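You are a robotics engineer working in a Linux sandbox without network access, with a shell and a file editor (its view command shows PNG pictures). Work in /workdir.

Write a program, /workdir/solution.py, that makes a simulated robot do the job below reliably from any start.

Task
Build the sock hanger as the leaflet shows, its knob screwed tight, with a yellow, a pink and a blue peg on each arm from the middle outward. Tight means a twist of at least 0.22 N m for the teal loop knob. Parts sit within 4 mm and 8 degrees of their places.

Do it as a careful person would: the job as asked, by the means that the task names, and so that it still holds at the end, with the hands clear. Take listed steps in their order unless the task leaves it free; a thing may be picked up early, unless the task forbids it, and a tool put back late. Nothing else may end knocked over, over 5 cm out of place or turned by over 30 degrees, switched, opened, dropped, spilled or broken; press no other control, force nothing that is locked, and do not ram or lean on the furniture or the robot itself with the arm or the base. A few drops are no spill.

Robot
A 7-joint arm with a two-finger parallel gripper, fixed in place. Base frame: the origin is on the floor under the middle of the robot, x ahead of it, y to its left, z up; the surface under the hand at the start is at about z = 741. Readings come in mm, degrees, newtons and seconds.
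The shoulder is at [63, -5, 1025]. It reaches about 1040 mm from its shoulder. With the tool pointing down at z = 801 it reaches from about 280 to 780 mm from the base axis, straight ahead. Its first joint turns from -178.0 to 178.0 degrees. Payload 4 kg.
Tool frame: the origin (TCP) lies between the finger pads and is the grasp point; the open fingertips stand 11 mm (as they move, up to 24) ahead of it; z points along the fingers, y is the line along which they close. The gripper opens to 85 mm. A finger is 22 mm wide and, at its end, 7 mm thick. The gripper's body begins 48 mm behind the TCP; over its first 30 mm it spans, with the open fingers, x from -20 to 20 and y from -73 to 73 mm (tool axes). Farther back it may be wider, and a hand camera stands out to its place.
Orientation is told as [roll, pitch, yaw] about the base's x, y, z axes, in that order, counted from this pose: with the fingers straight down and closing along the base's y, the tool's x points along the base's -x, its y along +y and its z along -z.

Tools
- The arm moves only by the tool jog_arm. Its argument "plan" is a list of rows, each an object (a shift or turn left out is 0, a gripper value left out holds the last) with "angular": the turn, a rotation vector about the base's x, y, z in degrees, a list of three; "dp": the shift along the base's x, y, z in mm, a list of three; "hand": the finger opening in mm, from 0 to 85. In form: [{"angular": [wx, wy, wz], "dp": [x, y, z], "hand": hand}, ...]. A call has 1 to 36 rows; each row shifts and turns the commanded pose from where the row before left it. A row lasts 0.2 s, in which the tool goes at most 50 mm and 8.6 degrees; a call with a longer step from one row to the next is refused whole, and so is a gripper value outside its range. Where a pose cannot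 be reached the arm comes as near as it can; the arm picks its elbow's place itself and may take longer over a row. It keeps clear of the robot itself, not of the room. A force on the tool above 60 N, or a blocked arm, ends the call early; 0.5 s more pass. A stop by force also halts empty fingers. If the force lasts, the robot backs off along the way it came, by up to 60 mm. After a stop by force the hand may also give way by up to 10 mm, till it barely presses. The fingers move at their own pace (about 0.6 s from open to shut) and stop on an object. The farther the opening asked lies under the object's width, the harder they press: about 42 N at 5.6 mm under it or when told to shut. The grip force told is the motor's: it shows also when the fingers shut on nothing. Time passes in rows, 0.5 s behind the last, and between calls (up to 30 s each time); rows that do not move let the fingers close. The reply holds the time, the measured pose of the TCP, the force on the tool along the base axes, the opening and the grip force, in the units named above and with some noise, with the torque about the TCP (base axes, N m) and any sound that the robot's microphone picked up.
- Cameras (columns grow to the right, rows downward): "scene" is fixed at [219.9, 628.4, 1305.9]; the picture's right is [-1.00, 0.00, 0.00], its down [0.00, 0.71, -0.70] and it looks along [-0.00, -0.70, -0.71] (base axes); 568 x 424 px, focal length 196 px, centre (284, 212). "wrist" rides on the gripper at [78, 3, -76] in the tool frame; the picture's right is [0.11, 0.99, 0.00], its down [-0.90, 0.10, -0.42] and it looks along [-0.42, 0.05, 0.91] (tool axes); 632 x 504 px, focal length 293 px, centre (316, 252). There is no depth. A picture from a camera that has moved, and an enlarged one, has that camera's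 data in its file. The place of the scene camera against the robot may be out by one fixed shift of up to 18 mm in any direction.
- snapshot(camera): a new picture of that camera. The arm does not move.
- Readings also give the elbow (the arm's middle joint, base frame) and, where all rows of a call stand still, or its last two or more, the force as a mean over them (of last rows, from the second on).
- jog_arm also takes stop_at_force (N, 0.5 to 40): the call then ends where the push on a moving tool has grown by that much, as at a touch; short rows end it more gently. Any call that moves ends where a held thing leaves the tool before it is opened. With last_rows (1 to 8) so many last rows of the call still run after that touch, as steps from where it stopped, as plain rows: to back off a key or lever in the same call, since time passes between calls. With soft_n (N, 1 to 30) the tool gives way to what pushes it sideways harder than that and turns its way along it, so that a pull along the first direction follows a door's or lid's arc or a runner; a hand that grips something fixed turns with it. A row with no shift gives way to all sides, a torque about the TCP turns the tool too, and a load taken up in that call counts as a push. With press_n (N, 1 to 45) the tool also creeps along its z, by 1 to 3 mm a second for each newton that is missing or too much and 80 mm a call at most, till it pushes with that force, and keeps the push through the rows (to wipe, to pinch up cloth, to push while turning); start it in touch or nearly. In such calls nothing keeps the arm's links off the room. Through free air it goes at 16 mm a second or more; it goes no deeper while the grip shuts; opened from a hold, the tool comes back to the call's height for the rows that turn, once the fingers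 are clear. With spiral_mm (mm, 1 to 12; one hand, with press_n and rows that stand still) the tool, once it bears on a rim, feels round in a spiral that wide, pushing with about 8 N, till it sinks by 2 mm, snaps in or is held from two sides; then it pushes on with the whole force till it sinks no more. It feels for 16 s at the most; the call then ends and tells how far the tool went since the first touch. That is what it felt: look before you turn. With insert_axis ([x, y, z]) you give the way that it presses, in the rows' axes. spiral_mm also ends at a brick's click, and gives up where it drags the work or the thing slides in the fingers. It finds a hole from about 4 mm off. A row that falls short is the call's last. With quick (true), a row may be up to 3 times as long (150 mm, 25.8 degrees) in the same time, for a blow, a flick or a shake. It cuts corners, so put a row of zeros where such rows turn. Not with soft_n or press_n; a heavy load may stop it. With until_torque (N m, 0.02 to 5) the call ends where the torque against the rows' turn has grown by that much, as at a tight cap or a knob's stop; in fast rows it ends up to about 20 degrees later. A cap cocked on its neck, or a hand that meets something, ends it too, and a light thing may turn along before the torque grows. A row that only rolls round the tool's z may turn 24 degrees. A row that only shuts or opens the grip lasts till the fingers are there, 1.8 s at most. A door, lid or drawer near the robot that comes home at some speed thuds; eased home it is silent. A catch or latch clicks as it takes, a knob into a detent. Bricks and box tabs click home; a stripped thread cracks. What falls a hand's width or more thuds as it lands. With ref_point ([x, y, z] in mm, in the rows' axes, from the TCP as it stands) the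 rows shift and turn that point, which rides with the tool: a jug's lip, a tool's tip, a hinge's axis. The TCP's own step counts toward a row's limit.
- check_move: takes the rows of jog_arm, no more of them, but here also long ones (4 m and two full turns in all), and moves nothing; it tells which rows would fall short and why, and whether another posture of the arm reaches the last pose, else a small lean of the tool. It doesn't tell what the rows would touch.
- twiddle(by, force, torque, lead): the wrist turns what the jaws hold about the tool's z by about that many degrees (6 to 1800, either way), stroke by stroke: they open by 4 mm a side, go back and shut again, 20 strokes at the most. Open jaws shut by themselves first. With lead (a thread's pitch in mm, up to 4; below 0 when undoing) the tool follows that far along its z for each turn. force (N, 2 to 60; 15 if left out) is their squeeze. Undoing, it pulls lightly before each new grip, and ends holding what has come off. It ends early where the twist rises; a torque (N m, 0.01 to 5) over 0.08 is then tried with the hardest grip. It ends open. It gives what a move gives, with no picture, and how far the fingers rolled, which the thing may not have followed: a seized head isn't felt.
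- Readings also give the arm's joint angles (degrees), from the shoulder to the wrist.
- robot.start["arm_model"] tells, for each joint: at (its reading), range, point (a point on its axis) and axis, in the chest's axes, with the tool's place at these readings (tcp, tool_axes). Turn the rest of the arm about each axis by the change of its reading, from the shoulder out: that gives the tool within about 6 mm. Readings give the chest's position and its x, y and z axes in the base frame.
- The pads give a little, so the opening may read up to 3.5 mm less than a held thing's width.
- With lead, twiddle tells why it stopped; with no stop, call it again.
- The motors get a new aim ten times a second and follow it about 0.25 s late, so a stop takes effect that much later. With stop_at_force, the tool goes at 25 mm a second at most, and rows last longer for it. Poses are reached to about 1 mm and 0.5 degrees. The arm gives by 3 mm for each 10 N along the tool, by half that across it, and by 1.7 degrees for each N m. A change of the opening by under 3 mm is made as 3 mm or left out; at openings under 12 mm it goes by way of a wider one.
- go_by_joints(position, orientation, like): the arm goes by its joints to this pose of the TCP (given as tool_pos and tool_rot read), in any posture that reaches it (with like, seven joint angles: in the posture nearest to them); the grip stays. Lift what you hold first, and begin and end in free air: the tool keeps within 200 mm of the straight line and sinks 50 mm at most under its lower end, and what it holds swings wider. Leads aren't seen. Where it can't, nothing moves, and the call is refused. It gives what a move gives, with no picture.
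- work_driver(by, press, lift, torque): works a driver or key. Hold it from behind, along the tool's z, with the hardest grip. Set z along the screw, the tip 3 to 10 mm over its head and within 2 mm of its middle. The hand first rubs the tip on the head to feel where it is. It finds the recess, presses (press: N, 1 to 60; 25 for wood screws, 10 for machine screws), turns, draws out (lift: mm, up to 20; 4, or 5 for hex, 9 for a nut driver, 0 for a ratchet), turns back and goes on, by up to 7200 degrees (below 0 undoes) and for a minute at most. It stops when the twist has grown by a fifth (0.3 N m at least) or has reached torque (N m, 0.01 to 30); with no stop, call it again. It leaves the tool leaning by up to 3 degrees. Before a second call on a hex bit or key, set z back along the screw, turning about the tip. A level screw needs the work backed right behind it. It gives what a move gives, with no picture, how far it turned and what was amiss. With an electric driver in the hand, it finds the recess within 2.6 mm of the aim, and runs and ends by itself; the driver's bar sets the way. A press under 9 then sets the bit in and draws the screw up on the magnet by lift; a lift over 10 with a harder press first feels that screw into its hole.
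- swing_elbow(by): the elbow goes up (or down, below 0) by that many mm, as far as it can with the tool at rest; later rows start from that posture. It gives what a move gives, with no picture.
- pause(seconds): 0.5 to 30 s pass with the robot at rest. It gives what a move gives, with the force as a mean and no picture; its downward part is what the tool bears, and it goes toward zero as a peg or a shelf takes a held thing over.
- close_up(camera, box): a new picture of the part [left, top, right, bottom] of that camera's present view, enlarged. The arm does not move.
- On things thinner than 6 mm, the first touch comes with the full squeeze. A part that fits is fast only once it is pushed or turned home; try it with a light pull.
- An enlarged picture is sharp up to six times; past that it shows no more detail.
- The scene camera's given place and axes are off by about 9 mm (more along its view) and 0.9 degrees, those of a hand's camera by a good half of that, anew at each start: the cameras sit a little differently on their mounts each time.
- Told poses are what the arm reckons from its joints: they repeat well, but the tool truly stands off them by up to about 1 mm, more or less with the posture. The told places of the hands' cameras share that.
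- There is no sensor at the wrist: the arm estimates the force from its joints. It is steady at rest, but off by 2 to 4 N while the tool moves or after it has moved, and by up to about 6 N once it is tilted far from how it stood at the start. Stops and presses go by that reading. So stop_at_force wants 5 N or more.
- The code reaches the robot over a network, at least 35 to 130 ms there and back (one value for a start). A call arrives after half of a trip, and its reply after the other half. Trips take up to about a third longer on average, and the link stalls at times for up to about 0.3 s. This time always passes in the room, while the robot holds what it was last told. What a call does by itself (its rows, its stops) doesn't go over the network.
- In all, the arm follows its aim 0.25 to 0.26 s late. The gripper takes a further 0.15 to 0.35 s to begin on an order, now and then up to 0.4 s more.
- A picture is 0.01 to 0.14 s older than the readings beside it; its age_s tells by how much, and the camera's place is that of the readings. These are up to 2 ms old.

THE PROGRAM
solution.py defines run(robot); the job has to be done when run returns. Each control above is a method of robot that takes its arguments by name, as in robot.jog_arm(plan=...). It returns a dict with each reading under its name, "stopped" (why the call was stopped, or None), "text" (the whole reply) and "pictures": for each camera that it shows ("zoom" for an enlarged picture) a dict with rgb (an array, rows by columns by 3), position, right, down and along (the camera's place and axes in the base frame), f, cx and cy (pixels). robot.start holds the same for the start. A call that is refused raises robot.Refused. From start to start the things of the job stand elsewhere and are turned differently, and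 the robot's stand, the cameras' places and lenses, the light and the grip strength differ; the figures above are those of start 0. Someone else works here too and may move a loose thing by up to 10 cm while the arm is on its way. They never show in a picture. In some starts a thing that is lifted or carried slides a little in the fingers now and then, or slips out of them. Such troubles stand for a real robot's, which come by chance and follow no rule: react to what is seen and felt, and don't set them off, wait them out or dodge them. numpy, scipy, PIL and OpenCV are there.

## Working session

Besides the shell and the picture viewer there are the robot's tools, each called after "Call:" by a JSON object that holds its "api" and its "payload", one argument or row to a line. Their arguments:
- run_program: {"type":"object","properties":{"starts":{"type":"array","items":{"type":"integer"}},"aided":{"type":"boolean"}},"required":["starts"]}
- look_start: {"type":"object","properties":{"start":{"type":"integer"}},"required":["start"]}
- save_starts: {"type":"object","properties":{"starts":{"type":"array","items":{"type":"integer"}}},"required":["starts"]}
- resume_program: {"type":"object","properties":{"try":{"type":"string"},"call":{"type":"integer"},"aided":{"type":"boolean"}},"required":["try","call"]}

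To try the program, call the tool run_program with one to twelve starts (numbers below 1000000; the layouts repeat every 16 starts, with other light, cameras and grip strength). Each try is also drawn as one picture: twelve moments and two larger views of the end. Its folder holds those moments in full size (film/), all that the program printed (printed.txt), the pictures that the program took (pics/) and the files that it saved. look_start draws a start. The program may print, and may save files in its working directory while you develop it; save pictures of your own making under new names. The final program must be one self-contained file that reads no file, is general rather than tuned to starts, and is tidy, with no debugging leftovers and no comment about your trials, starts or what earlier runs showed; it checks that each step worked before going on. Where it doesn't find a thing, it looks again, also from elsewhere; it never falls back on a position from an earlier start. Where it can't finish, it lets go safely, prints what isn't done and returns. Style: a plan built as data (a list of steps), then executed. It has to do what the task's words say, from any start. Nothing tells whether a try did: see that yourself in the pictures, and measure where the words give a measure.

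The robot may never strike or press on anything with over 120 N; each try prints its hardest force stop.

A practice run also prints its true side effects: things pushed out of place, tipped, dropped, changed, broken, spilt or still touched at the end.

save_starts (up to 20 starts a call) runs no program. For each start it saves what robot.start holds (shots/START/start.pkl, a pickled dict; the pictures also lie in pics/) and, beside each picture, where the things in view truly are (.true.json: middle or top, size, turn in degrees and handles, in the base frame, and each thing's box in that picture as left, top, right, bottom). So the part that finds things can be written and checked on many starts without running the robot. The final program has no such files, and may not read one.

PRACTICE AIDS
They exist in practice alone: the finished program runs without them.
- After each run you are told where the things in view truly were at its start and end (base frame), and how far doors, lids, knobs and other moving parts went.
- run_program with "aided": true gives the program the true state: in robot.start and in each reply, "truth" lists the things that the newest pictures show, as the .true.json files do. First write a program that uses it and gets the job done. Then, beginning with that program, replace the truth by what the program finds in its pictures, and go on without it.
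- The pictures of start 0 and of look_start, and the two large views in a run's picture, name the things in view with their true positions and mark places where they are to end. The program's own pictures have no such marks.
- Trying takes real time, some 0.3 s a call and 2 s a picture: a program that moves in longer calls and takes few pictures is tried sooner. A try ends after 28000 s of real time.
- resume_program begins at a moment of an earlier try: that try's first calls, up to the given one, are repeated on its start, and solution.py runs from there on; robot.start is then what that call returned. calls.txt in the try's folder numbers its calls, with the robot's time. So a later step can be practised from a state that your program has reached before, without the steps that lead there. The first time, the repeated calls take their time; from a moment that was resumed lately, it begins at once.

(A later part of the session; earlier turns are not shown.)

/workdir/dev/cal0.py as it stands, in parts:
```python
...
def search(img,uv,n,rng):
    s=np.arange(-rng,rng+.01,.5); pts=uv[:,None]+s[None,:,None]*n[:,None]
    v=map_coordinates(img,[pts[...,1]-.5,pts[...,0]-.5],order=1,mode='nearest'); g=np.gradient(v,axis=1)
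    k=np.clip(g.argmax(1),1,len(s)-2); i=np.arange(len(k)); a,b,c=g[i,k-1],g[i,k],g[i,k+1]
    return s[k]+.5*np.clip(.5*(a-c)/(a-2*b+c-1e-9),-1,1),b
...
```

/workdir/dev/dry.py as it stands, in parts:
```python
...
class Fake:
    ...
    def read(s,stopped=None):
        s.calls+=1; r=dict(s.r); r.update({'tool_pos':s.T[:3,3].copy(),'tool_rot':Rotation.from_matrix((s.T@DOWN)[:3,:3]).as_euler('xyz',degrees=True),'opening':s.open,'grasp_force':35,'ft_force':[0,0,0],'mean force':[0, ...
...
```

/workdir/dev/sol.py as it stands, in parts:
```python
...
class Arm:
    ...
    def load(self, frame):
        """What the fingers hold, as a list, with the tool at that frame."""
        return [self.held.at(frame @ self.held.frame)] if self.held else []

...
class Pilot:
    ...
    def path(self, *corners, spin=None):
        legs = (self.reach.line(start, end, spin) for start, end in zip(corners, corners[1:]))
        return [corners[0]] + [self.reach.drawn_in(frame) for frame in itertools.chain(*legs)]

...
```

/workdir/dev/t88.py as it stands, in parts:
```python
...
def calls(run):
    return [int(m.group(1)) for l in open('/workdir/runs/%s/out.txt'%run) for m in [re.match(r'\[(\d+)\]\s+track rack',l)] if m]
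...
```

Call:
{"api": "run_program", "payload": {
  "starts": [132,133,134,136,137,138,139,140,144,145,146,147]
}}

```text
start 132: the program ran to its end; ended at 2886 s after 1490 calls; force stops 0; side effects: none; picture: runs/042_start132/film.png
truly, at the start (base frame, mm): sock hanger stand middle [628.0, 326.0, 848.0], turned 115.0 degrees; teal hanger arm middle [595.0, 648.0, 780.0], turned 0.0 degrees; teal hanger arm middle [588.0, 601.0, 780.0], turned -6.0 degrees; teal hanger arm middle [590.0, 539.0, 780.0], turned 0.0 degrees; teal hanger arm middle [579.0, 486.0, 780.0], turned -2.0 degrees; white hub cover middle [732.0, 597.0, 771.0], turned -101.0 degrees; teal loop knob middle [729.0, 496.0, 782.0], turned -85.0 degrees; yellow hanging peg middle [696.0, -48.0, 799.0], turned 84.0 degrees; yellow hanging peg middle [526.0, -78.0, 799.0], turned -106.0 degrees; yellow hanging peg middle [619.0, 9.0, 799.0], turned 84.0 degrees; yellow hanging peg middle [706.0, 48.0, 799.0], turned 87.0 degrees; pink hanging peg middle [536.0, 19.0, 799.0], turned 84.0 degrees; pink hanging peg middle [690.0, -97.0, 799.0], turned 84.0 degrees; pink hanging peg middle [531.0, -30.0, 799.0], turned 84.0 degrees; pink hanging peg middle [624.0, 58.0, 799.0], turned -105.0 degrees; blue hanging peg middle [608.0, -87.0, 799.0], turned -99.0 degrees
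truly, at the end (base frame, mm): sock hanger stand middle [627.0, 326.0, 848.0], turned 113.0 degrees; teal hanger arm middle [593.0, 241.0, 905.0], turned -112.0 degrees; teal hanger arm middle [713.0, 294.0, 905.0], turned -20.0 degrees; teal hanger arm middle [662.0, 411.0, 905.0], turned 68.0 degrees; teal hanger arm middle [542.0, 360.0, 905.0], turned 159.0 degrees; white hub cover middle [627.0, 325.0, 927.0], turned 164.0 degrees; teal loop knob middle [627.0, 326.0, 954.0], turned -79.0 degrees; yellow hanging peg middle [600.0, 259.0, 904.0], turned 68.0 degrees; yellow hanging peg middle [696.0, 301.0, 904.0], turned 159.0 degrees; yellow hanging peg middle [655.0, 394.0, 904.0], turned -111.0 degrees; yellow hanging peg middle [559.0, 352.0, 904.0], turned 159.0 degrees; pink hanging peg middle [733.0, 287.0, 904.0], turned -20.0 degrees; pink hanging peg middle [522.0, 367.0, 904.0], turned 159.0 degrees; pink hanging peg middle [161.0, -5.0, 51.0], turned 93.0 degrees; pink hanging peg middle [585.0, 223.0, 904.0], turned -112.0 degrees; blue hanging peg middle [608.0, -88.0, 799.0], turned -99.0 degrees
Trying again to hang a pink peg in each middle slot, as the pink peg slipped out of the fingers.
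Trying again to hang a pink peg in each middle slot, as one pink peg is missing.
Trying again to hang a pink peg in each middle slot, as one pink peg is missing.
Trying again to hang a pink peg in each middle slot, as one pink peg is missing.
Trying again to hang a pink peg in each middle slot, as one pink peg is missing.
Trying again to hang a pink peg in each middle slot, as one pink peg is missing.
Trying again to hang a pink peg in each middle slot, as one pink peg is missing.
Trying again to hang a pink peg in each middle slot, as one pink peg is missing.
Stopped, as one pink peg is missing. Not done: hang a pink peg in each middle slot; hang a blue peg in each outer slot; leave the hanger where it stood; set the arms square; check the whole hanger.

start 133: the program ran to its end; ended at 1499 s after 818 calls; force stops 0; side effects: none; picture: runs/042_start133/film.png
truly, at the start (base frame, mm): sock hanger stand middle [584.0, 210.0, 845.0], turned 109.0 degrees; teal hanger arm middle [509.0, 648.0, 761.0], turned 105.0 degrees; teal hanger arm middle [523.0, 540.0, 780.0], turned -18.0 degrees; teal hanger arm middle [523.0, 484.0, 780.0], turned -6.0 degrees; teal hanger arm middle [488.0, 396.0, 761.0], turned -149.0 degrees; white hub cover middle [676.0, 542.0, 770.0], turned -77.0 degrees; teal loop knob middle [653.0, 434.0, 775.0], turned -126.0 degrees; yellow hanging peg middle [673.0, -145.0, 798.0], turned 85.0 degrees; yellow hanging peg middle [506.0, -177.0, 798.0], turned 92.0 degrees; yellow hanging peg middle [596.0, -90.0, 798.0], turned 75.0 degrees; yellow hanging peg middle [681.0, -50.0, 798.0], turned -86.0 degrees; pink hanging peg middle [515.0, -82.0, 798.0], turned -97.0 degrees; pink hanging peg middle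 [668.0, -193.0, 798.0], turned 78.0 degrees; pink hanging peg middle [511.0, -130.0, 798.0], turned 75.0 degrees; pink hanging peg middle [601.0, -42.0, 798.0], turned 89.0 degrees; blue hanging peg middle [587.0, -185.0, 798.0], turned 79.0 degrees
truly, at the end (base frame, mm): sock hanger stand middle [584.0, 210.0, 845.0], turned 106.0 degrees; teal hanger arm middle [663.0, 166.0, 902.0], turned -29.0 degrees; teal hanger arm middle [628.0, 289.0, 902.0], turned 61.0 degrees; teal hanger arm middle [506.0, 254.0, 902.0], turned 151.0 degrees; teal hanger arm middle [541.0, 131.0, 902.0], turned -119.0 degrees; white hub cover middle [585.0, 210.0, 923.0], turned -25.0 degrees; teal loop knob middle [584.0, 210.0, 950.0], turned -58.0 degrees; yellow hanging peg middle [521.0, 244.0, 901.0], turned 151.0 degrees; yellow hanging peg middle [646.0, 175.0, 901.0], turned 151.0 degrees; yellow hanging peg middle [549.0, 148.0, 901.0], turned 61.0 degrees; yellow hanging peg middle [620.0, 272.0, 901.0], turned 62.0 degrees; pink hanging peg middle [681.0, 157.0, 901.0], turned 150.0 degrees; pink hanging peg middle [488.0, 263.0, 901.0], turned 150.0 degrees; pink hanging peg middle [638.0, 306.0, 901.0], turned -119.0 degrees; pink hanging peg middle [531.0, 115.0, 901.0], turned 61.0 degrees; blue hanging peg middle [714.0, 138.0, 901.0], turned -29.0 degrees
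Trying again to set the four arms into the hub, as the arm slipped out of the fingers.
The hanger is built.

start 134: the program ran to its end; ended at 1440 s after 781 calls; force stops 0; side effects: none; picture: runs/042_start134/film.png
truly, at the start (base frame, mm): sock hanger stand middle [379.0, 140.0, 826.0], turned 168.0 degrees; teal hanger arm middle [350.0, 606.0, 761.0], turned 28.0 degrees; teal hanger arm middle [362.0, 540.0, 761.0], turned 4.0 degrees; teal hanger arm middle [479.0, 523.0, 759.0], turned -156.0 degrees; teal hanger arm middle [373.0, 409.0, 751.0], turned -24.0 degrees; white hub cover middle [490.0, 604.0, 752.0], turned -2.0 degrees; teal loop knob middle [501.0, 464.0, 756.0], turned -77.0 degrees; yellow hanging peg middle [561.0, -50.0, 779.0], turned 115.0 degrees; yellow hanging peg middle [434.0, -161.0, 779.0], turned 115.0 degrees; yellow hanging peg middle [468.0, -41.0, 779.0], turned 115.0 degrees; yellow hanging peg middle [521.0, 36.0, 779.0], turned 115.0 degrees; pink hanging peg middle [394.0, -75.0, 779.0], turned 115.0 degrees; pink hanging peg middle [581.0, -93.0, 779.0], turned 115.0 degrees; pink hanging peg middle [414.0, -118.0, 779.0], turned 115.0 degrees; pink hanging peg middle [448.0, 2.0, 779.0], turned -65.0 degrees; blue hanging peg middle [508.0, -127.0, 779.0], turned 110.0 degrees
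truly, at the end (base frame, mm): sock hanger stand middle [379.0, 140.0, 826.0], turned 169.0 degrees; teal hanger arm middle [304.0, 91.0, 882.0], turned -147.0 degrees; teal hanger arm middle [428.0, 65.0, 882.0], turned -56.0 degrees; teal hanger arm middle [329.0, 215.0, 882.0], turned 124.0 degrees; teal hanger arm middle [453.0, 190.0, 882.0], turned 33.0 degrees; white hub cover middle [379.0, 140.0, 904.0], turned 55.0 degrees; teal loop knob middle [379.0, 140.0, 930.0], turned -145.0 degrees; yellow hanging peg middle [418.0, 80.0, 881.0], turned 124.0 degrees; yellow hanging peg middle [339.0, 199.0, 881.0], turned 123.0 degrees; yellow hanging peg middle [319.0, 101.0, 881.0], turned -146.0 degrees; yellow hanging peg middle [438.0, 180.0, 881.0], turned 33.0 degrees; pink hanging peg middle [287.0, 81.0, 882.0], turned 34.0 degrees; pink hanging peg middle [318.0, 231.0, 881.0], turned 123.0 degrees; pink hanging peg middle [439.0, 48.0, 881.0], turned 125.0 degrees; pink hanging peg middle [470.0, 200.0, 882.0], turned -147.0 degrees; blue hanging peg middle [297.0, 262.0, 881.0], turned 124.0 degrees
The hanger is built.

start 136: the program ran to its end; ended at 1379 s after 766 calls; force stops 0; side effects: none; picture: runs/042_start136/film.png
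truly, at the start (base frame, mm): sock hanger stand middle [514.0, 283.0, 849.0], turned -147.0 degrees; teal hanger arm middle [522.0, 666.0, 779.0], turned -8.0 degrees; teal hanger arm middle [532.0, 609.0, 781.0], turned 4.0 degrees; teal hanger arm middle [513.0, 553.0, 781.0], turned -8.0 degrees; teal hanger arm middle [511.0, 498.0, 781.0], turned -18.0 degrees; white hub cover middle [674.0, 608.0, 771.0], turned -95.0 degrees; teal loop knob middle [667.0, 511.0, 782.0], turned -80.0 degrees; yellow hanging peg middle [561.0, -86.0, 800.0], turned 97.0 degrees; yellow hanging peg middle [390.0, -130.0, 800.0], turned 83.0 degrees; yellow hanging peg middle [478.0, -34.0, 800.0], turned -94.0 degrees; yellow hanging peg middle [564.0, 13.0, 800.0], turned -98.0 degrees; pink hanging peg middle [393.0, -31.0, 800.0], turned 97.0 degrees; pink hanging peg middle [559.0, -136.0, 800.0], turned -97.0 degrees; pink hanging peg middle [391.0, -80.0, 800.0], turned 94.0 degrees; pink hanging peg middle [479.0, 16.0, 800.0], turned 88.0 degrees; blue hanging peg middle [474.0, -133.0, 800.0], turned 98.0 degrees
truly, at the end (base frame, mm): sock hanger stand middle [514.0, 283.0, 849.0], turned -147.0 degrees; teal hanger arm middle [606.0, 264.0, 908.0], turned -12.0 degrees; teal hanger arm middle [534.0, 375.0, 908.0], turned 78.0 degrees; teal hanger arm middle [493.0, 192.0, 908.0], turned -103.0 degrees; teal hanger arm middle [422.0, 304.0, 908.0], turned 167.0 degrees; white hub cover middle [514.0, 284.0, 930.0], turned 154.0 degrees; teal loop knob middle [514.0, 283.0, 958.0], turned -167.0 degrees; yellow hanging peg middle [441.0, 299.0, 907.0], turned 167.0 degrees; yellow hanging peg middle [587.0, 267.0, 907.0], turned 168.0 degrees; yellow hanging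 peg middle [497.0, 211.0, 907.0], turned -103.0 degrees; yellow hanging peg middle [530.0, 357.0, 907.0], turned 78.0 degrees; pink hanging peg middle [626.0, 259.0, 907.0], turned 168.0 degrees; pink hanging peg middle [538.0, 395.0, 907.0], turned -102.0 degrees; pink hanging peg middle [488.0, 171.0, 907.0], turned 77.0 degrees; pink hanging peg middle [402.0, 308.0, 907.0], turned 167.0 degrees; blue hanging peg middle [547.0, 435.0, 907.0], turned -103.0 degrees
Trying again to set the knob on the stud, as the fingers met something on their way to the knob.
Trying again to hang a pink peg in each middle slot, as the pink peg slipped out of the fingers.
The hanger is built.

start 137: the program ran to its end; ended at 1570 s after 857 calls; force stops 0; side effects: none; picture: runs/042_start137/film.png
truly, at the start (base frame, mm): sock hanger stand middle [545.0, 180.0, 829.0], turned 30.0 degrees; teal hanger arm middle [582.0, 606.0, 745.0], turned -10.0 degrees; teal hanger arm middle [541.0, 536.0, 762.0], turned -6.0 degrees; teal hanger arm middle [526.0, 482.0, 762.0], turned -17.0 degrees; teal hanger arm middle [522.0, 403.0, 757.0], turned 1.0 degrees; white hub cover middle [680.0, 510.0, 753.0], turned 0.0 degrees; teal loop knob middle [661.0, 411.0, 763.0], turned 48.0 degrees; yellow hanging peg middle [729.0, -46.0, 780.0], turned 97.0 degrees; yellow hanging peg middle [585.0, -139.0, 780.0], turned -65.0 degrees; yellow hanging peg middle [636.0, -23.0, 780.0], turned -83.0 degrees; yellow hanging peg middle [701.0, 47.0, 780.0], turned 105.0 degrees; pink hanging peg middle [557.0, -46.0, 780.0], turned 97.0 degrees; pink hanging peg middle [742.0, -92.0, 780.0], turned 106.0 degrees; pink hanging peg middle [571.0, -92.0, 780.0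], turned -71.0 degrees; pink hanging peg middle [623.0, 24.0, 780.0], turned 106.0 degrees; blue hanging peg middle [664.0, -116.0, 780.0], turned 106.0 degrees
truly, at the end (base frame, mm): sock hanger stand middle [545.0, 180.0, 829.0], turned 31.0 degrees; teal hanger arm middle [634.0, 158.0, 886.0], turned -14.0 degrees; teal hanger arm middle [523.0, 92.0, 886.0], turned -105.0 degrees; teal hanger arm middle [457.0, 204.0, 886.0], turned 165.0 degrees; teal hanger arm middle [568.0, 269.0, 886.0], turned 76.0 degrees; white hub cover middle [545.0, 181.0, 907.0], turned -114.0 degrees; teal loop knob middle [545.0, 180.0, 934.0], turned -94.0 degrees; yellow hanging peg middle [527.0, 111.0, 885.0], turned 76.0 degrees; yellow hanging peg middle [563.0, 251.0, 885.0], turned -105.0 degrees; yellow hanging peg middle [475.0, 198.0, 885.0], turned -15.0 degrees; yellow hanging peg middle [616.0, 163.0, 885.0], turned -14.0 degrees; pink hanging peg middle [517.0, 72.0, 887.0], turned 75.0 degrees; pink hanging peg middle [654.0, 152.0, 885.0], turned 166.0 degrees; pink hanging peg middle [438.0, 209.0, 885.0], turned -15.0 degrees; pink hanging peg middle [572.0, 288.0, 885.0], turned 76.0 degrees; blue hanging peg middle [401.0, 218.0, 885.0], turned 165.0 degrees
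Trying again to set the four arms into the hub, as the arm slipped out of the fingers.
Trying again to hang a blue peg in each outer slot, as the blue peg slipped out of the fingers.
The hanger is built.

start 138: the program ran to its end; ended at 1723 s after 889 calls; force stops 0; side effects: none; picture: runs/042_start138/film.png
truly, at the start (base frame, mm): sock hanger stand middle [611.0, 244.0, 834.0], turned -148.0 degrees; teal hanger arm middle [507.0, 657.0, 751.0], turned 144.0 degrees; teal hanger arm middle [538.0, 550.0, 770.0], turned -4.0 degrees; teal hanger arm middle [542.0, 493.0, 770.0], turned 0.0 degrees; teal hanger arm middle [530.0, 446.0, 770.0], turned -4.0 degrees; white hub cover middle [680.0, 559.0, 761.0], turned -54.0 degrees; teal loop knob middle [666.0, 441.0, 765.0], turned -148.0 degrees; yellow hanging peg middle [655.0, -96.0, 787.0], turned 80.0 degrees; yellow hanging peg middle [497.0, -144.0, 787.0], turned 90.0 degrees; yellow hanging peg middle [575.0, -50.0, 787.0], turned -80.0 degrees; yellow hanging peg middle [654.0, -4.0, 787.0], turned 90.0 degrees; pink hanging peg middle [496.0, -51.0, 787.0], turned 90.0 degrees; pink hanging peg middle [655.0, -143.0, 787.0], turned -100.0 degrees; pink hanging peg middle [497.0, -97.0, 787.0], turned -94.0 degrees; pink hanging peg middle [575.0, -4.0, 787.0], turned -93.0 degrees; blue hanging peg middle [576.0, -143.0, 787.0], turned 86.0 degrees
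truly, at the end (base frame, mm): sock hanger stand middle [612.0, 245.0, 834.0], turned -151.0 degrees; teal hanger arm middle [696.0, 221.0, 888.0], turned -16.0 degrees; teal hanger arm middle [634.0, 330.0, 888.0], turned 76.0 degrees; teal hanger arm middle [528.0, 269.0, 888.0], turned 164.0 degrees; teal hanger arm middle [589.0, 161.0, 888.0], turned -105.0 degrees; white hub cover middle [613.0, 245.0, 909.0], turned 13.0 degrees; teal loop knob middle [612.0, 245.0, 935.0], turned 19.0 degrees; yellow hanging peg middle [679.0, 226.0, 888.0], turned 164.0 degrees; yellow hanging peg middle [545.0, 264.0, 888.0], turned 164.0 degrees; yellow hanging peg middle [594.0, 178.0, 888.0], turned 75.0 degrees; yellow hanging peg middle [629.0, 313.0, 888.0], turned 76.0 degrees; pink hanging peg middle [584.0, 142.0, 888.0], turned -106.0 degrees; pink hanging peg middle [639.0, 349.0, 888.0], turned -103.0 degrees; pink hanging peg middle [509.0, 273.0, 888.0], turned -17.0 degrees; pink hanging peg middle [715.0, 216.0, 888.0], turned 163.0 degrees; blue hanging peg middle [575.0, 106.0, 888.0], turned -106.0 degrees
The hanger is built.

start 139: the program ran to its end; ended at 1498 s after 822 calls; force stops 0; side effects: none; picture: runs/042_start139/film.png
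truly, at the start (base frame, mm): sock hanger stand middle [462.0, 345.0, 841.0], turned 47.0 degrees; teal hanger arm middle [483.0, 744.0, 752.0], turned 105.0 degrees; teal hanger arm middle [520.0, 644.0, 772.0], turned 19.0 degrees; teal hanger arm middle [521.0, 589.0, 772.0], turned 19.0 degrees; teal hanger arm middle [546.0, 529.0, 772.0], turned 22.0 degrees; white hub cover middle [660.0, 694.0, 762.0], turned 61.0 degrees; teal loop knob middle [675.0, 558.0, 767.0], turned -164.0 degrees; yellow hanging peg middle [607.0, -38.0, 791.0], turned 80.0 degrees; yellow hanging peg middle [430.0, -32.0, 791.0], turned -102.0 degrees; yellow hanging peg middle [542.0, 36.0, 791.0], turned 72.0 degrees; yellow hanging peg middle [638.0, 57.0, 791.0], turned 72.0 degrees; pink hanging peg middle [461.0, 63.0, 791.0], turned -117.0 degrees; pink hanging peg middle [591.0, -85.0, 791.0], turned 62.0 degrees; pink hanging peg middle [445.0, 16.0, 791.0], turned 81.0 degrees; pink hanging peg middle [557.0, 84.0, 791.0], turned 72.0 degrees; blue hanging peg middle [510.0, -59.0, 791.0], turned -115.0 degrees
truly, at the end (base frame, mm): sock hanger stand middle [462.0, 344.0, 841.0], turned 44.0 degrees; teal hanger arm middle [462.0, 250.0, 899.0], turned -90.0 degrees; teal hanger arm middle [367.0, 346.0, 899.0], turned 179.0 degrees; teal hanger arm middle [556.0, 343.0, 899.0], turned -1.0 degrees; teal hanger arm middle [464.0, 439.0, 899.0], turned 89.0 degrees; white hub cover middle [461.0, 344.0, 922.0], turned -57.0 degrees; teal loop knob middle [462.0, 344.0, 950.0], turned 32.0 degrees; yellow hanging peg middle [464.0, 420.0, 899.0], turned -91.0 degrees; yellow hanging peg middle [461.0, 270.0, 899.0], turned -90.0 degrees; yellow hanging peg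 middle [386.0, 347.0, 898.0], turned -1.0 degrees; yellow hanging peg middle [537.0, 342.0, 898.0], turned 179.0 degrees; pink hanging peg middle [346.0, 346.0, 898.0], turned -1.0 degrees; pink hanging peg middle [577.0, 342.0, 898.0], turned 179.0 degrees; pink hanging peg middle [461.0, 229.0, 899.0], turned 90.0 degrees; pink hanging peg middle [465.0, 460.0, 899.0], turned -90.0 degrees; blue hanging peg middle [464.0, 499.0, 899.0], turned -92.0 degrees
The hanger is built.

start 140: the program ran to its end; ended at 1566 s after 825 calls; force stops 0; side effects: none; picture: runs/042_start140/film.png
truly, at the start (base frame, mm): sock hanger stand middle [699.0, 152.0, 841.0], turned -106.0 degrees; teal hanger arm middle [567.0, 481.0, 773.0], turned 26.0 degrees; teal hanger arm middle [623.0, 435.0, 775.0], turned 3.0 degrees; teal hanger arm middle [627.0, 382.0, 775.0], turned 3.0 degrees; teal hanger arm middle [630.0, 329.0, 775.0], turned 3.0 degrees; white hub cover middle [765.0, 464.0, 766.0], turned -56.0 degrees; teal loop knob middle [673.0, 259.0, 761.0], turned 46.0 degrees; yellow hanging peg middle [681.0, -173.0, 793.0], turned -105.0 degrees; yellow hanging peg middle [515.0, -201.0, 793.0], turned 83.0 degrees; yellow hanging peg middle [606.0, -117.0, 793.0], turned 83.0 degrees; yellow hanging peg middle [692.0, -79.0, 793.0], turned 83.0 degrees; pink hanging peg middle [527.0, -107.0, 793.0], turned 85.0 degrees; pink hanging peg middle [675.0, -220.0, 793.0], turned 83.0 degrees; pink hanging peg middle [521.0, -154.0, 793.0], turned 83.0 degrees; pink hanging peg middle [612.0, -70.0, 793.0], turned -96.0 degrees; blue hanging peg middle [595.0, -211.0, 793.0], turned 83.0 degrees
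truly, at the end (base frame, mm): sock hanger stand middle [616.0, 172.0, 841.0], turned -103.0 degrees; teal hanger arm middle [664.0, 97.0, 896.0], turned -57.0 degrees; teal hanger arm middle [691.0, 219.0, 896.0], turned 32.0 degrees; teal hanger arm middle [540.0, 124.0, 896.0], turned -148.0 degrees; teal hanger arm middle [569.0, 248.0, 896.0], turned 122.0 degrees; white hub cover middle [616.0, 172.0, 918.0], turned -170.0 degrees; teal loop knob middle [616.0, 172.0, 944.0], turned 128.0 degrees; yellow hanging peg middle [555.0, 134.0, 896.0], turned -147.0 degrees; yellow hanging peg middle [677.0, 210.0, 896.0], turned -148.0 degrees; yellow hanging peg middle [654.0, 112.0, 896.0], turned 122.0 degrees; yellow hanging peg middle [578.0, 233.0, 895.0], turned 123.0 degrees; pink hanging peg middle [675.0, 80.0, 896.0], turned 123.0 degrees; pink hanging peg middle [558.0, 265.0, 895.0], turned 123.0 degrees; pink hanging peg middle [708.0, 230.0, 896.0], turned -148.0 degrees; pink hanging peg middle [524.0, 113.0, 896.0], turned -148.0 degrees; blue hanging peg middle [695.0, 49.0, 896.0], turned 123.0 degrees
Trying again to clear the ground under the hanger, as the stand has been moved.
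The hanger is built.

start 144: the program ran to its end; ended at 1290 s after 746 calls; force stops 0; side effects: none; picture: runs/042_start144/film.png
truly, at the start (base frame, mm): sock hanger stand middle [478.0, 186.0, 838.0], turned -121.0 degrees; teal hanger arm middle [537.0, 578.0, 772.0], turned 1.0 degrees; teal hanger arm middle [517.0, 518.0, 772.0], turned -13.0 degrees; teal hanger arm middle [515.0, 463.0, 772.0], turned 0.0 degrees; teal hanger arm middle [493.0, 413.0, 772.0], turned -13.0 degrees; white hub cover middle [664.0, 506.0, 763.0], turned 47.0 degrees; teal loop knob middle [636.0, 412.0, 773.0], turned 55.0 degrees; yellow hanging peg middle [563.0, -141.0, 790.0], turned 71.0 degrees; yellow hanging peg middle [392.0, -139.0, 790.0], turned -116.0 degrees; yellow hanging peg middle [499.0, -71.0, 790.0], turned 73.0 degrees; yellow hanging peg middle [591.0, -49.0, 790.0], turned 73.0 degrees; pink hanging peg middle [420.0, -47.0, 790.0], turned -102.0 degrees; pink hanging peg middle [549.0, -187.0, 790.0], turned 73.0 degrees; pink hanging peg middle [406.0, -93.0, 790.0], turned 66.0 degrees; pink hanging peg middle [513.0, -25.0, 790.0], turned 73.0 degrees; blue hanging peg middle [471.0, -163.0, 790.0], turned 74.0 degrees
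truly, at the end (base frame, mm): sock hanger stand middle [477.0, 185.0, 838.0], turned -124.0 degrees; teal hanger arm middle [460.0, 274.0, 895.0], turned 101.0 degrees; teal hanger arm middle [388.0, 167.0, 895.0], turned -169.0 degrees; teal hanger arm middle [496.0, 96.0, 895.0], turned -77.0 degrees; teal hanger arm middle [566.0, 203.0, 895.0], turned 11.0 degrees; white hub cover middle [478.0, 185.0, 917.0], turned -133.0 degrees; teal loop knob middle [477.0, 185.0, 943.0], turned 81.0 degrees; yellow hanging peg middle [464.0, 256.0, 894.0], turned 100.0 degrees; yellow hanging peg middle [493.0, 114.0, 894.0], turned -77.0 degrees; yellow hanging peg middle [406.0, 171.0, 894.0], turned 11.0 degrees; yellow hanging peg middle [548.0, 200.0, 894.0], turned -168.0 degrees; pink hanging peg middle [456.0, 294.0, 894.0], turned -80.0 degrees; pink hanging peg middle [586.0, 207.0, 894.0], turned -168.0 degrees; pink hanging peg middle [369.0, 164.0, 894.0], turned 11.0 degrees; pink hanging peg middle [500.0, 77.0, 895.0], turned 102.0 degrees; blue hanging peg middle [509.0, 39.0, 894.0], turned 103.0 degrees
The hanger is built.

start 145: the program ran to its end; ended at 2262 s after 1053 calls; force stops 0; side effects: socks knob on the floor; picture: runs/042_start145/film.png
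truly, at the start (base frame, mm): sock hanger stand middle [524.0, 89.0, 847.0], turned 6.0 degrees; teal hanger arm middle [533.0, 582.0, 778.0], turned -14.0 degrees; teal hanger arm middle [524.0, 522.0, 778.0], turned 2.0 degrees; teal hanger arm middle [526.0, 458.0, 778.0], turned -3.0 degrees; teal hanger arm middle [515.0, 407.0, 776.0], turned -5.0 degrees; white hub cover middle [681.0, 526.0, 769.0], turned 37.0 degrees; teal loop knob middle [647.0, 432.0, 773.0], turned 109.0 degrees; yellow hanging peg middle [662.0, -212.0, 797.0], turned 79.0 degrees; yellow hanging peg middle [486.0, -228.0, 797.0], turned 79.0 degrees; yellow hanging peg middle [589.0, -147.0, 797.0], turned -93.0 degrees; yellow hanging peg middle [682.0, -115.0, 797.0], turned 79.0 degrees; pink hanging peg middle [506.0, -130.0, 797.0], turned 79.0 degrees; pink hanging peg middle [653.0, -261.0, 797.0], turned 79.0 degrees; pink hanging peg middle [496.0, -179.0, 797.0], turned 79.0 degrees; pink hanging peg middle [599.0, -98.0, 797.0], turned -99.0 degrees; blue hanging peg middle [569.0, -245.0, 797.0], turned 79.0 degrees
truly, at the end (base frame, mm): sock hanger stand middle [524.0, 89.0, 847.0], turned 6.0 degrees; teal hanger arm middle [596.0, 29.0, 904.0], turned -39.0 degrees; teal hanger arm middle [451.0, 148.0, 904.0], turned 141.0 degrees; teal hanger arm middle [584.0, 161.0, 904.0], turned 51.0 degrees; teal hanger arm middle [464.0, 16.0, 904.0], turned -129.0 degrees; white hub cover middle [524.0, 88.0, 929.0], turned 85.0 degrees; teal loop knob middle [574.0, -434.0, 23.0], turned -136.0 degrees; yellow hanging peg middle [662.0, -212.0, 797.0], turned 79.0 degrees; yellow hanging peg middle [486.0, -228.0, 797.0], turned 79.0 degrees; yellow hanging peg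 middle [589.0, -147.0, 797.0], turned -93.0 degrees; yellow hanging peg middle [682.0, -115.0, 797.0], turned 79.0 degrees; pink hanging peg middle [506.0, -130.0, 797.0], turned 79.0 degrees; pink hanging peg middle [653.0, -261.0, 797.0], turned 79.0 degrees; pink hanging peg middle [496.0, -179.0, 797.0], turned 79.0 degrees; pink hanging peg middle [599.0, -98.0, 797.0], turned -99.0 degrees; blue hanging peg middle [569.0, -245.0, 797.0], turned 79.0 degrees
Trying again to set the four arms into the hub, as the fingers did not get the arm.
Trying again to set the knob on the stud, as the knob slipped out of the fingers.
Trying again to set the knob on the stud, as one knob is missing.
Trying again to set the knob on the stud, as one knob is missing.
Trying again to set the knob on the stud, as one knob is missing.
Trying again to set the knob on the stud, as one knob is missing.
Trying again to set the knob on the stud, as one knob is missing.
Trying again to set the knob on the stud, as one knob is missing.
Trying again to set the knob on the stud, as one knob is missing.
Stopped, as one knob is missing. Not done: set the knob on the stud; screw the knob tight; hang a yellow peg in each inner slot; hang a pink peg in each middle slot; hang a blue peg in each outer slot; leave the hanger where it stood; set the arms square; check the whole hanger.

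start 146: the program ran to its end; ended at 1450 s after 758 calls; force stops 0; side effects: none; picture: runs/042_start146/film.png
truly, at the start (base frame, mm): sock hanger stand middle [590.0, 281.0, 836.0], turned -66.0 degrees; teal hanger arm middle [556.0, 718.0, 772.0], turned -4.0 degrees; teal hanger arm middle [549.0, 660.0, 772.0], turned 7.0 degrees; teal hanger arm middle [560.0, 616.0, 772.0], turned 1.0 degrees; teal hanger arm middle [498.0, 557.0, 770.0], turned -23.0 degrees; white hub cover middle [695.0, 676.0, 763.0], turned 34.0 degrees; teal loop knob middle [701.0, 459.0, 764.0], turned -1.0 degrees; yellow hanging peg middle [601.0, -68.0, 790.0], turned 93.0 degrees; yellow hanging peg middle [445.0, -122.0, 790.0], turned 92.0 degrees; yellow hanging peg middle [520.0, -25.0, 790.0], turned -79.0 degrees; yellow hanging peg middle [597.0, 25.0, 790.0], turned 98.0 degrees; pink hanging peg middle [440.0, -29.0, 790.0], turned 93.0 degrees; pink hanging peg middle [603.0, -115.0, 790.0], turned 93.0 degrees; pink hanging peg middle [442.0, -75.0, 790.0], turned -85.0 degrees; pink hanging peg middle [517.0, 21.0, 790.0], turned 93.0 degrees; blue hanging peg middle [524.0, -119.0, 790.0], turned 95.0 degrees
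truly, at the end (base frame, mm): sock hanger stand middle [591.0, 281.0, 836.0], turned -66.0 degrees; teal hanger arm middle [558.0, 199.0, 891.0], turned -111.0 degrees; teal hanger arm middle [672.0, 248.0, 891.0], turned -22.0 degrees; teal hanger arm middle [624.0, 363.0, 891.0], turned 67.0 degrees; teal hanger arm middle [508.0, 314.0, 891.0], turned 158.0 degrees; white hub cover middle [590.0, 280.0, 912.0], turned -105.0 degrees; teal loop knob middle [591.0, 281.0, 938.0], turned 160.0 degrees; yellow hanging peg middle [656.0, 255.0, 891.0], turned -23.0 degrees; yellow hanging peg middle [526.0, 307.0, 891.0], turned 158.0 degrees; yellow hanging peg middle [565.0, 216.0, 891.0], turned 68.0 degrees; yellow hanging peg middle [618.0, 346.0, 891.0], turned -112.0 degrees; pink hanging peg middle [551.0, 181.0, 891.0], turned -112.0 degrees; pink hanging peg middle [631.0, 381.0, 891.0], turned 67.0 degrees; pink hanging peg middle [491.0, 321.0, 891.0], turned -23.0 degrees; pink hanging peg middle [691.0, 241.0, 891.0], turned -23.0 degrees; blue hanging peg middle [536.0, 146.0, 891.0], turned 68.0 degrees
Trying again to set the four arms into the hub, as the arm does not lie as expected.
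The hanger is built.

start 147: the program ran to its end; ended at 1475 s after 787 calls; force stops 0; side effects: none; picture: runs/042_start147/film.png
truly, at the start (base frame, mm): sock hanger stand middle [571.0, 194.0, 843.0], turned -110.0 degrees; teal hanger arm middle [452.0, 603.0, 777.0], turned 21.0 degrees; teal hanger arm middle [464.0, 552.0, 777.0], turned 33.0 degrees; teal hanger arm middle [488.0, 508.0, 777.0], turned 25.0 degrees; teal hanger arm middle [492.0, 456.0, 777.0], turned 15.0 degrees; white hub cover middle [597.0, 617.0, 768.0], turned -112.0 degrees; teal loop knob middle [611.0, 480.0, 772.0], turned 12.0 degrees; yellow hanging peg middle [591.0, -106.0, 795.0], turned 69.0 degrees; yellow hanging peg middle [423.0, -117.0, 795.0], turned 78.0 degrees; yellow hanging peg middle [523.0, -42.0, 795.0], turned 78.0 degrees; yellow hanging peg middle [612.0, -13.0, 795.0], turned 78.0 degrees; pink hanging peg middle [444.0, -24.0, 795.0], turned 87.0 degrees; pink hanging peg middle [581.0, -152.0, 795.0], turned -93.0 degrees; pink hanging peg middle [433.0, -71.0, 795.0], turned -111.0 degrees; pink hanging peg middle [533.0, 5.0, 795.0], turned 78.0 degrees; blue hanging peg middle [502.0, -134.0, 795.0], turned 78.0 degrees
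truly, at the end (base frame, mm): sock hanger stand middle [571.0, 194.0, 843.0], turned -110.0 degrees; teal hanger arm middle [534.0, 275.0, 899.0], turned 115.0 degrees; teal hanger arm middle [653.0, 231.0, 899.0], turned 24.0 degrees; teal hanger arm middle [608.0, 112.0, 899.0], turned -66.0 degrees; teal hanger arm middle [490.0, 157.0, 899.0], turned -156.0 degrees; white hub cover middle [572.0, 193.0, 920.0], turned -90.0 degrees; teal loop knob middle [571.0, 194.0, 946.0], turned -48.0 degrees; yellow hanging peg middle [637.0, 223.0, 898.0], turned -155.0 degrees; yellow hanging peg middle [507.0, 165.0, 898.0], turned 24.0 degrees; yellow hanging peg middle [541.0, 259.0, 898.0], turned 115.0 degrees; yellow hanging peg middle [601.0, 129.0, 898.0], turned 114.0 degrees; pink hanging peg middle [616.0, 94.0, 898.0], turned 114.0 degrees; pink hanging peg middle [471.0, 149.0, 898.0], turned -155.0 degrees; pink hanging peg middle [672.0, 239.0, 898.0], turned 25.0 degrees; pink hanging peg middle [525.0, 293.0, 898.0], turned 114.0 degrees; blue hanging peg middle [631.0, 59.0, 898.0], turned 114.0 degrees
The hanger is built.
```

```bash
cd /workdir; ls runs/042_start132 runs/042_start132/film; head -3 runs/042_start132/calls.txt; grep -n "left the tool\|stopped" runs/042_start132/calls.txt runs/042_start145/calls.txt | head; ls runs/042_start132/pics | head -5; cat runs/042_start132/pics/$(ls runs/042_start132/pics | grep json | sed -n 10p) | head -c 700; cat > dev/t90.py <<'EOF'
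import glob,re,pickle,numpy as np
np.set_printoptions(linewidth=200,suppress=True,precision=0)
def nums(s): return np.array([float(x) for x in re.findall(r'-?\d+\.?\d*',s)])
for f in sorted(glob.glob('/workdir/runs/0[234]*_start*/out.txt')):
    run=f.split('/')[-2]
    if int(run[:3])<24: continue
    T=open(f).read().splitlines(); L=None
    for k,l in enumerate(T):
        m=re.match(r'\[(\d+)\].* as the (.*) slipped',l)
        if m:
            L=L or pickle.load(open(f.replace('out.txt','log.pkl'),'rb')); c=int(m.group(1)); n,kw,r=L[c]
            i=c-1
            while 'tool_pos' not in L[i][2]: i-=1
            row=re.search(r'row (\d+)',r['stopped'] or ''); plan=kw.get('plan',[]); row=int(row.group(1)) if row else 0
            v=np.array(plan[max(row-2,0)].get('dp',(0,0,0)))*5 if row else np.zeros(3)
            st=next((x for x in T[k:] if 'stock '+m.group(2) in x and float(x.split()[-1])>.55),None)
            at=nums(re.findall(r'\[([^\]]*)\]',st)[1])[:3] if st else np.full(3,np.nan)
            print('%-13s %-10s row %2d/%2d'%(run,m.group(2),row,len(plan)),'at',np.array(r['tool_pos']),'v',v,'lands',at,'dist %.0f'%np.linalg.norm((at-r['tool_pos'])[:2]))
EOF
python3 dev/t90.py
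```

```text
runs/042_start132:
calls.txt
film
film.png
pics
printed.txt
solution.py

runs/042_start132/film:
00_0s.png
01_62s.png
02_142s.png
03_234s.png
04_374s.png
05_670s.png
06_1021s.png
07_1259s.png
08_1554s.png
09_1914s.png
10_2359s.png
11_2886s.png
1 0.0 s snapshot
2 1.2 s jog_arm
3 9.0 s jog_arm
000_scene.json
000_scene.png
000_wrist.json
000_wrist.png
001_wrist.json
{"position": [643.2, 352.0, 1120.3], "right": [0.7496, -0.6616, -0.0209], "down": [-0.5982, -0.6904, 0.4069], "along": [-0.2836, -0.2925, -0.9132], "f": 780.8, "cx": 295.5, "cy": 473.6, "age_s": 0.064}024_start32   arm        row  5/ 8 at [481. 577. 998.] v [ -0.   0. 199.] lands [473. 555. 785.] dist 24
024_start32   pink peg   row  6/ 8 at [420. -47. 889.] v [ 0.  0. 48.] lands [nan nan nan] dist nan
026_start51   arm        row  6/ 9 at [522. 522. 996.] v [  0.   0. 167.] lands [513. 533. 792.] dist 14
028_start52   blue peg   row  6/ 8 at [610. -39. 899.] v [ 0.  0. 49.] lands [nan nan nan] dist nan
028_start58   arm        row 26/36 at [ 518.  503. 1038.] v [  6. -28.   1.] lands [491. 556. 782.] dist 60
028_start58   pink peg   row  8/14 at [ 505.  152. 1070.] v [  6. 184.  -0.] lands [546. 171. 746.] dist 46
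028_start58   pink peg   row  7/17 at [ 539.  479. 1021.] v [-10.  -9.   0.] lands [584. 559. 755.] dist 92
028_start58   blue peg   row 11/14 at [ 473.  253. 1070.] v [-12. 143.   0.] lands [454. 266. 749.] dist 24
029_start66   blue peg   row 16/23 at [ 680.  151. 1074.] v [52. 91. -0.] lands [687.  80. 747.] dist 71
029_start71   arm        row  6/ 8 at [ 349.  433. 1035.] v [  0.   0. 198.] lands [333. 447. 803.] dist 21
029_start71   arm        row  6/ 7 at [439. 451. 832.] v [ 0.  0. 44.] lands [334. 448. 802.] dist 105
029_start73   arm        row 20/36 at [ 530.  324. 1034.] v [  9. -21.  -1.] lands [517. 411. 753.] dist 88
029_start73   pink peg   row  7/ 8 at [557. -46. 884.] v [ 0.  0. 49.] lands [nan nan nan] dist nan
029_start78   arm        row  5/ 8 at [398. 596. 973.] v [-10. -17. 198.] lands [362. 600. 762.] dist 37
030_start75   arm        row 18/36 at [ 492.  711. 1040.] v [ 3. -8.  0.] lands [630. 885. 752.] dist 222
030_start76   pink peg   row  6/ 8 at [ 519. -153.  884.] v [ 0.  0. 48.] lands [nan nan nan] dist nan
030_start80   knob       row  0/21 at [ 629.   47. 1024.] v [0. 0. 0.] lands [585. 187. 759.] dist 146
030_start80   pink peg   row  7/ 8 at [406. -92. 894.] v [ 0.  0. 48.] lands [585. 230. 745.] dist 368
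030_start80   pink peg   row  6/12 at [ 533.  142. 1074.] v [ 19. 186.  -0.] lands [585. 230. 745.] dist 102
031_start89   arm        row  6/ 8 at [491. 534. 994.] v [  0.   0. 199.] lands [454. 526. 780.] dist 38
031_start89   blue peg   row  5/ 8 at [ 664. -117.  865.] v [ 0.  0. 48.] lands [nan nan nan] dist nan
031_start92   blue peg   row  5/ 8 at [531. -66. 882.] v [ 0.  0. 47.] lands [nan nan nan] dist nan
031_start95   arm        row  8/ 8 at [ 465.  500. 1044.] v [0 0 0] lands [410. 311. 752.] dist 197
031_start95   arm        row  5/10 at [500. 423. 907.] v [  0.   0. 169.] lands [464. 447. 750.] dist 44
032_start100  arm        row  7/ 7 at [563. 648. 852.] v [0 0 0] lands [526. 649. 786.] dist 37
032_start104  yellow peg row 10/28 at [ 554.  123. 1122.] v [-8. 78. -0.] lands [498.  90. 754.] dist 65
032_start99   arm        row  7/ 7 at [523. 524. 847.] v [0 0 0] lands [431. 486. 783.] dist 100
033_start112  blue peg   row  5/12 at [ 417.    2. 1072.] v [-95. 167.   0.] lands [472.   0. 756.] dist 55
033_start114  arm        row  8/14 at [ 569.  406. 1047.] v [  68. -183.   -0.] lands [560. 447. 765.] dist 42
033_start116  arm        row  8/ 8 at [ 558.  604. 1049.] v [0 0 0] lands [521. 618. 786.] dist 39
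036_start120  arm        row  8/ 8 at [ 514.  662. 1048.] v [0 0 0] lands [552. 845. 773.] dist 187
036_start120  pink peg   row  0/ 9 at [ 617.  152. 1032.] v [0. 0. 0.] lands [617. 154. 756.] dist 2
040_start121  blue peg   row  5/ 8 at [715.   1. 866.] v [ 0. -0. 48.] lands [nan nan nan] dist nan
040_start122  arm        row  6/ 7 at [492. 494. 842.] v [ 0.  0. 44.] lands [476. 501. 775.] dist 17
040_start123  pink peg   row 11/29 at [ 519.  231. 1073.] v [-19.  75.  -0.] lands [485. 245. 746.] dist 36
```

```bash
cd /workdir && cat > dev/t91.py <<'EOF'
import sys,json,glob,os,numpy as np
d='/workdir/runs/'+sys.argv[1]
C=[l.split() for l in open(d+'/calls.txt')]
J=sorted(glob.glob(d+'/pics/*.json'),key=lambda f:int(os.path.basename(f).split('_')[0]))
J=[j for j in J if not os.path.basename(j).startswith('000')]
k=0
for c in C:
    s=' '.join(c)
    if c[3] in('snapshot','close_up'):
        j=json.load(open(J[k])); s+=' %s %s %s'%(os.path.basename(J[k]),j['position'],np.round(j['along'],2)); k+=1
    if int(sys.argv[2])<=int(c[0])<=int(sys.argv[3]) and (len(sys.argv)<5 or 'json' in s): print(s)
EOF
python3 dev/t91.py 042_start132 560 700 p | tail -42; echo; python3 dev/t91.py 042_start145 195 260 p
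```

```text
564 1061.7 s close_up 612_zoom.json [661.7, 190.5, 1162.4] [-0.36  0.17 -0.92]
566 1063.6 s close_up 614_zoom.json [661.2, 190.3, 1096.8] [-0.36  0.18 -0.92]
568 1065.2 s close_up 616_zoom.json [661.2, 191.2, 1086.6] [-0.36  0.17 -0.92]
582 1083.9 s close_up 631_zoom.json [660.7, 193.2, 1081.5] [-0.36  0.16 -0.92]
587 1091.8 s close_up 636_zoom.json [672.8, 2.5, 936.0] [-0.74  0.11 -0.67]
597 1109.4 s close_up 646_zoom.json [671.3, 174.8, 1123.9] [ 0.29  0.68 -0.67]
599 1111.2 s close_up 648_zoom.json [691.4, 178.7, 1057.8] [ 0.29  0.69 -0.67]
601 1112.7 s close_up 650_zoom.json [691.7, 181.0, 1050.3] [ 0.28  0.68 -0.68]
615 1131.4 s close_up 664_zoom.json [686.1, 159.0, 1039.4] [ 0.27  0.68 -0.68]
620 1141.7 s close_up 670_zoom.json [684.3, -47.8, 909.0] [-0.85  0.12 -0.51]
631 1159.4 s close_up 681_zoom.json [612.3, 221.7, 1161.4] [-0.22 -0.39 -0.9 ]
633 1162.8 s close_up 683_zoom.json [610.4, 240.9, 1222.0] [ 0.02  0.02 -1.  ]
635 1167.0 s close_up 685_zoom.json [476.9, 366.9, 1193.7] [ 0.24 -0.22 -0.95]
638 1172.9 s close_up 688_zoom.json [511.9, 215.7, 1070.7] [-0.05 -0.13 -0.99]
642 1179.8 s close_up 692_zoom.json [560.8, -11.0, 1041.1] [-0.14  0.65 -0.75]
646 1188.0 s close_up 696_zoom.json [548.2, 352.9, 1072.0] [ 0.05  0.06 -1.  ]
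650 1193.6 s close_up 701_zoom.json [671.8, 300.5, 1080.4] [-0.34  0.23 -0.91]
654 1201.7 s close_up 705_zoom.json [545.4, 590.8, 1070.4] [ 0.01 -0.14 -0.99]
658 1208.0 s close_up 709_zoom.json [566.1, 433.1, 1050.0] [-0.04  0.48 -0.88]
662 1216.7 s close_up 713_zoom.json [644.0, 48.4, 1075.6] [-0.18  0.04 -0.98]
666 1224.7 s close_up 717_zoom.json [505.8, -118.4, 1045.6] [ 0.1   0.36 -0.93]
672 1237.2 s close_up 723_zoom.json [539.3, 244.5, 1233.4] [ 0.03  0.28 -0.96]
674 1239.9 s close_up 725_zoom.json [509.8, 467.7, 1196.6] [ 0.14 -0.42 -0.9 ]
676 1249.9 s close_up 727_zoom.json [566.6, 197.4, 1185.3] [-0.17  0.17 -0.97]
678 1252.9 s close_up 729_zoom.json [586.7, 307.0, 1171.1] [-0.26 -0.42 -0.87]
680 1259.0 s close_up 732_zoom.json [583.2, 68.5, 1137.4] [-0.09 -0.11 -0.99]
683 1264.4 s close_up 735_zoom.json [507.1, -117.0, 1112.4] [ 0.1   0.35 -0.93]
687 1272.2 s close_up 739_zoom.json [750.3, 140.5, 1082.9] [-0.16  0.   -0.99]
691 1279.0 s close_up 743_zoom.json [782.9, -37.8, 1024.3] [-0.21  0.45 -0.87]
695 1287.1 s close_up 747_zoom.json [648.9, 314.8, 1081.7] [-0.16 -0.05 -0.99]
699 1294.0 s close_up 751_zoom.json [753.9, 120.2, 991.1] [-0.48  0.64 -0.61]

198 370.7 s close_up 233_zoom.json [690.4, 521.0, 939.8] [-0.03  0.   -1.  ]
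207 386.3 s close_up 243_zoom.json [542.3, 116.1, 1128.1] [-0.02 -0.04 -1.  ]
209 388.0 s close_up 245_zoom.json [543.6, 115.8, 1088.3] [-0.02 -0.04 -1.  ]
211 389.6 s close_up 247_zoom.json [545.3, 115.2, 1080.5] [-0.04 -0.03 -1.  ]
217 396.7 s close_up 253_zoom.json [546.7, 116.0, 1051.6] [-0.05 -0.03 -1.  ]
220 400.1 s close_up 257_zoom.json [538.6, 95.2, 1100.7] [-0.05 -0.03 -1.  ]
225 409.4 s close_up 262_zoom.json [674.2, 372.3, 928.6] [-0.14  0.42 -0.9 ]
235 426.0 s close_up 273_zoom.json [678.7, 283.8, 1109.3] [-0.44  0.44 -0.78]
238 432.0 s close_up 276_zoom.json [364.8, 160.7, 1261.6] [ 0.15 -0.09 -0.99]
243 443.9 s close_up 282_zoom.json [418.9, -65.7, 1255.1] [-0.01  0.35 -0.94]
245 450.0 s close_up 284_zoom.json [504.4, -1.1, 1221.9] [-0.16  0.09 -0.98]
250 461.5 s close_up 289_zoom.json [397.0, 175.9, 1195.2] [ 0.11 -0.32 -0.94]
253 466.5 s close_up 292_zoom.json [533.1, 367.0, 1067.9] [-0.06 -0.16 -0.99]
257 474.8 s close_up 297_zoom.json [659.4, 272.4, 1073.7] [-0.17 -0.16 -0.97]
```

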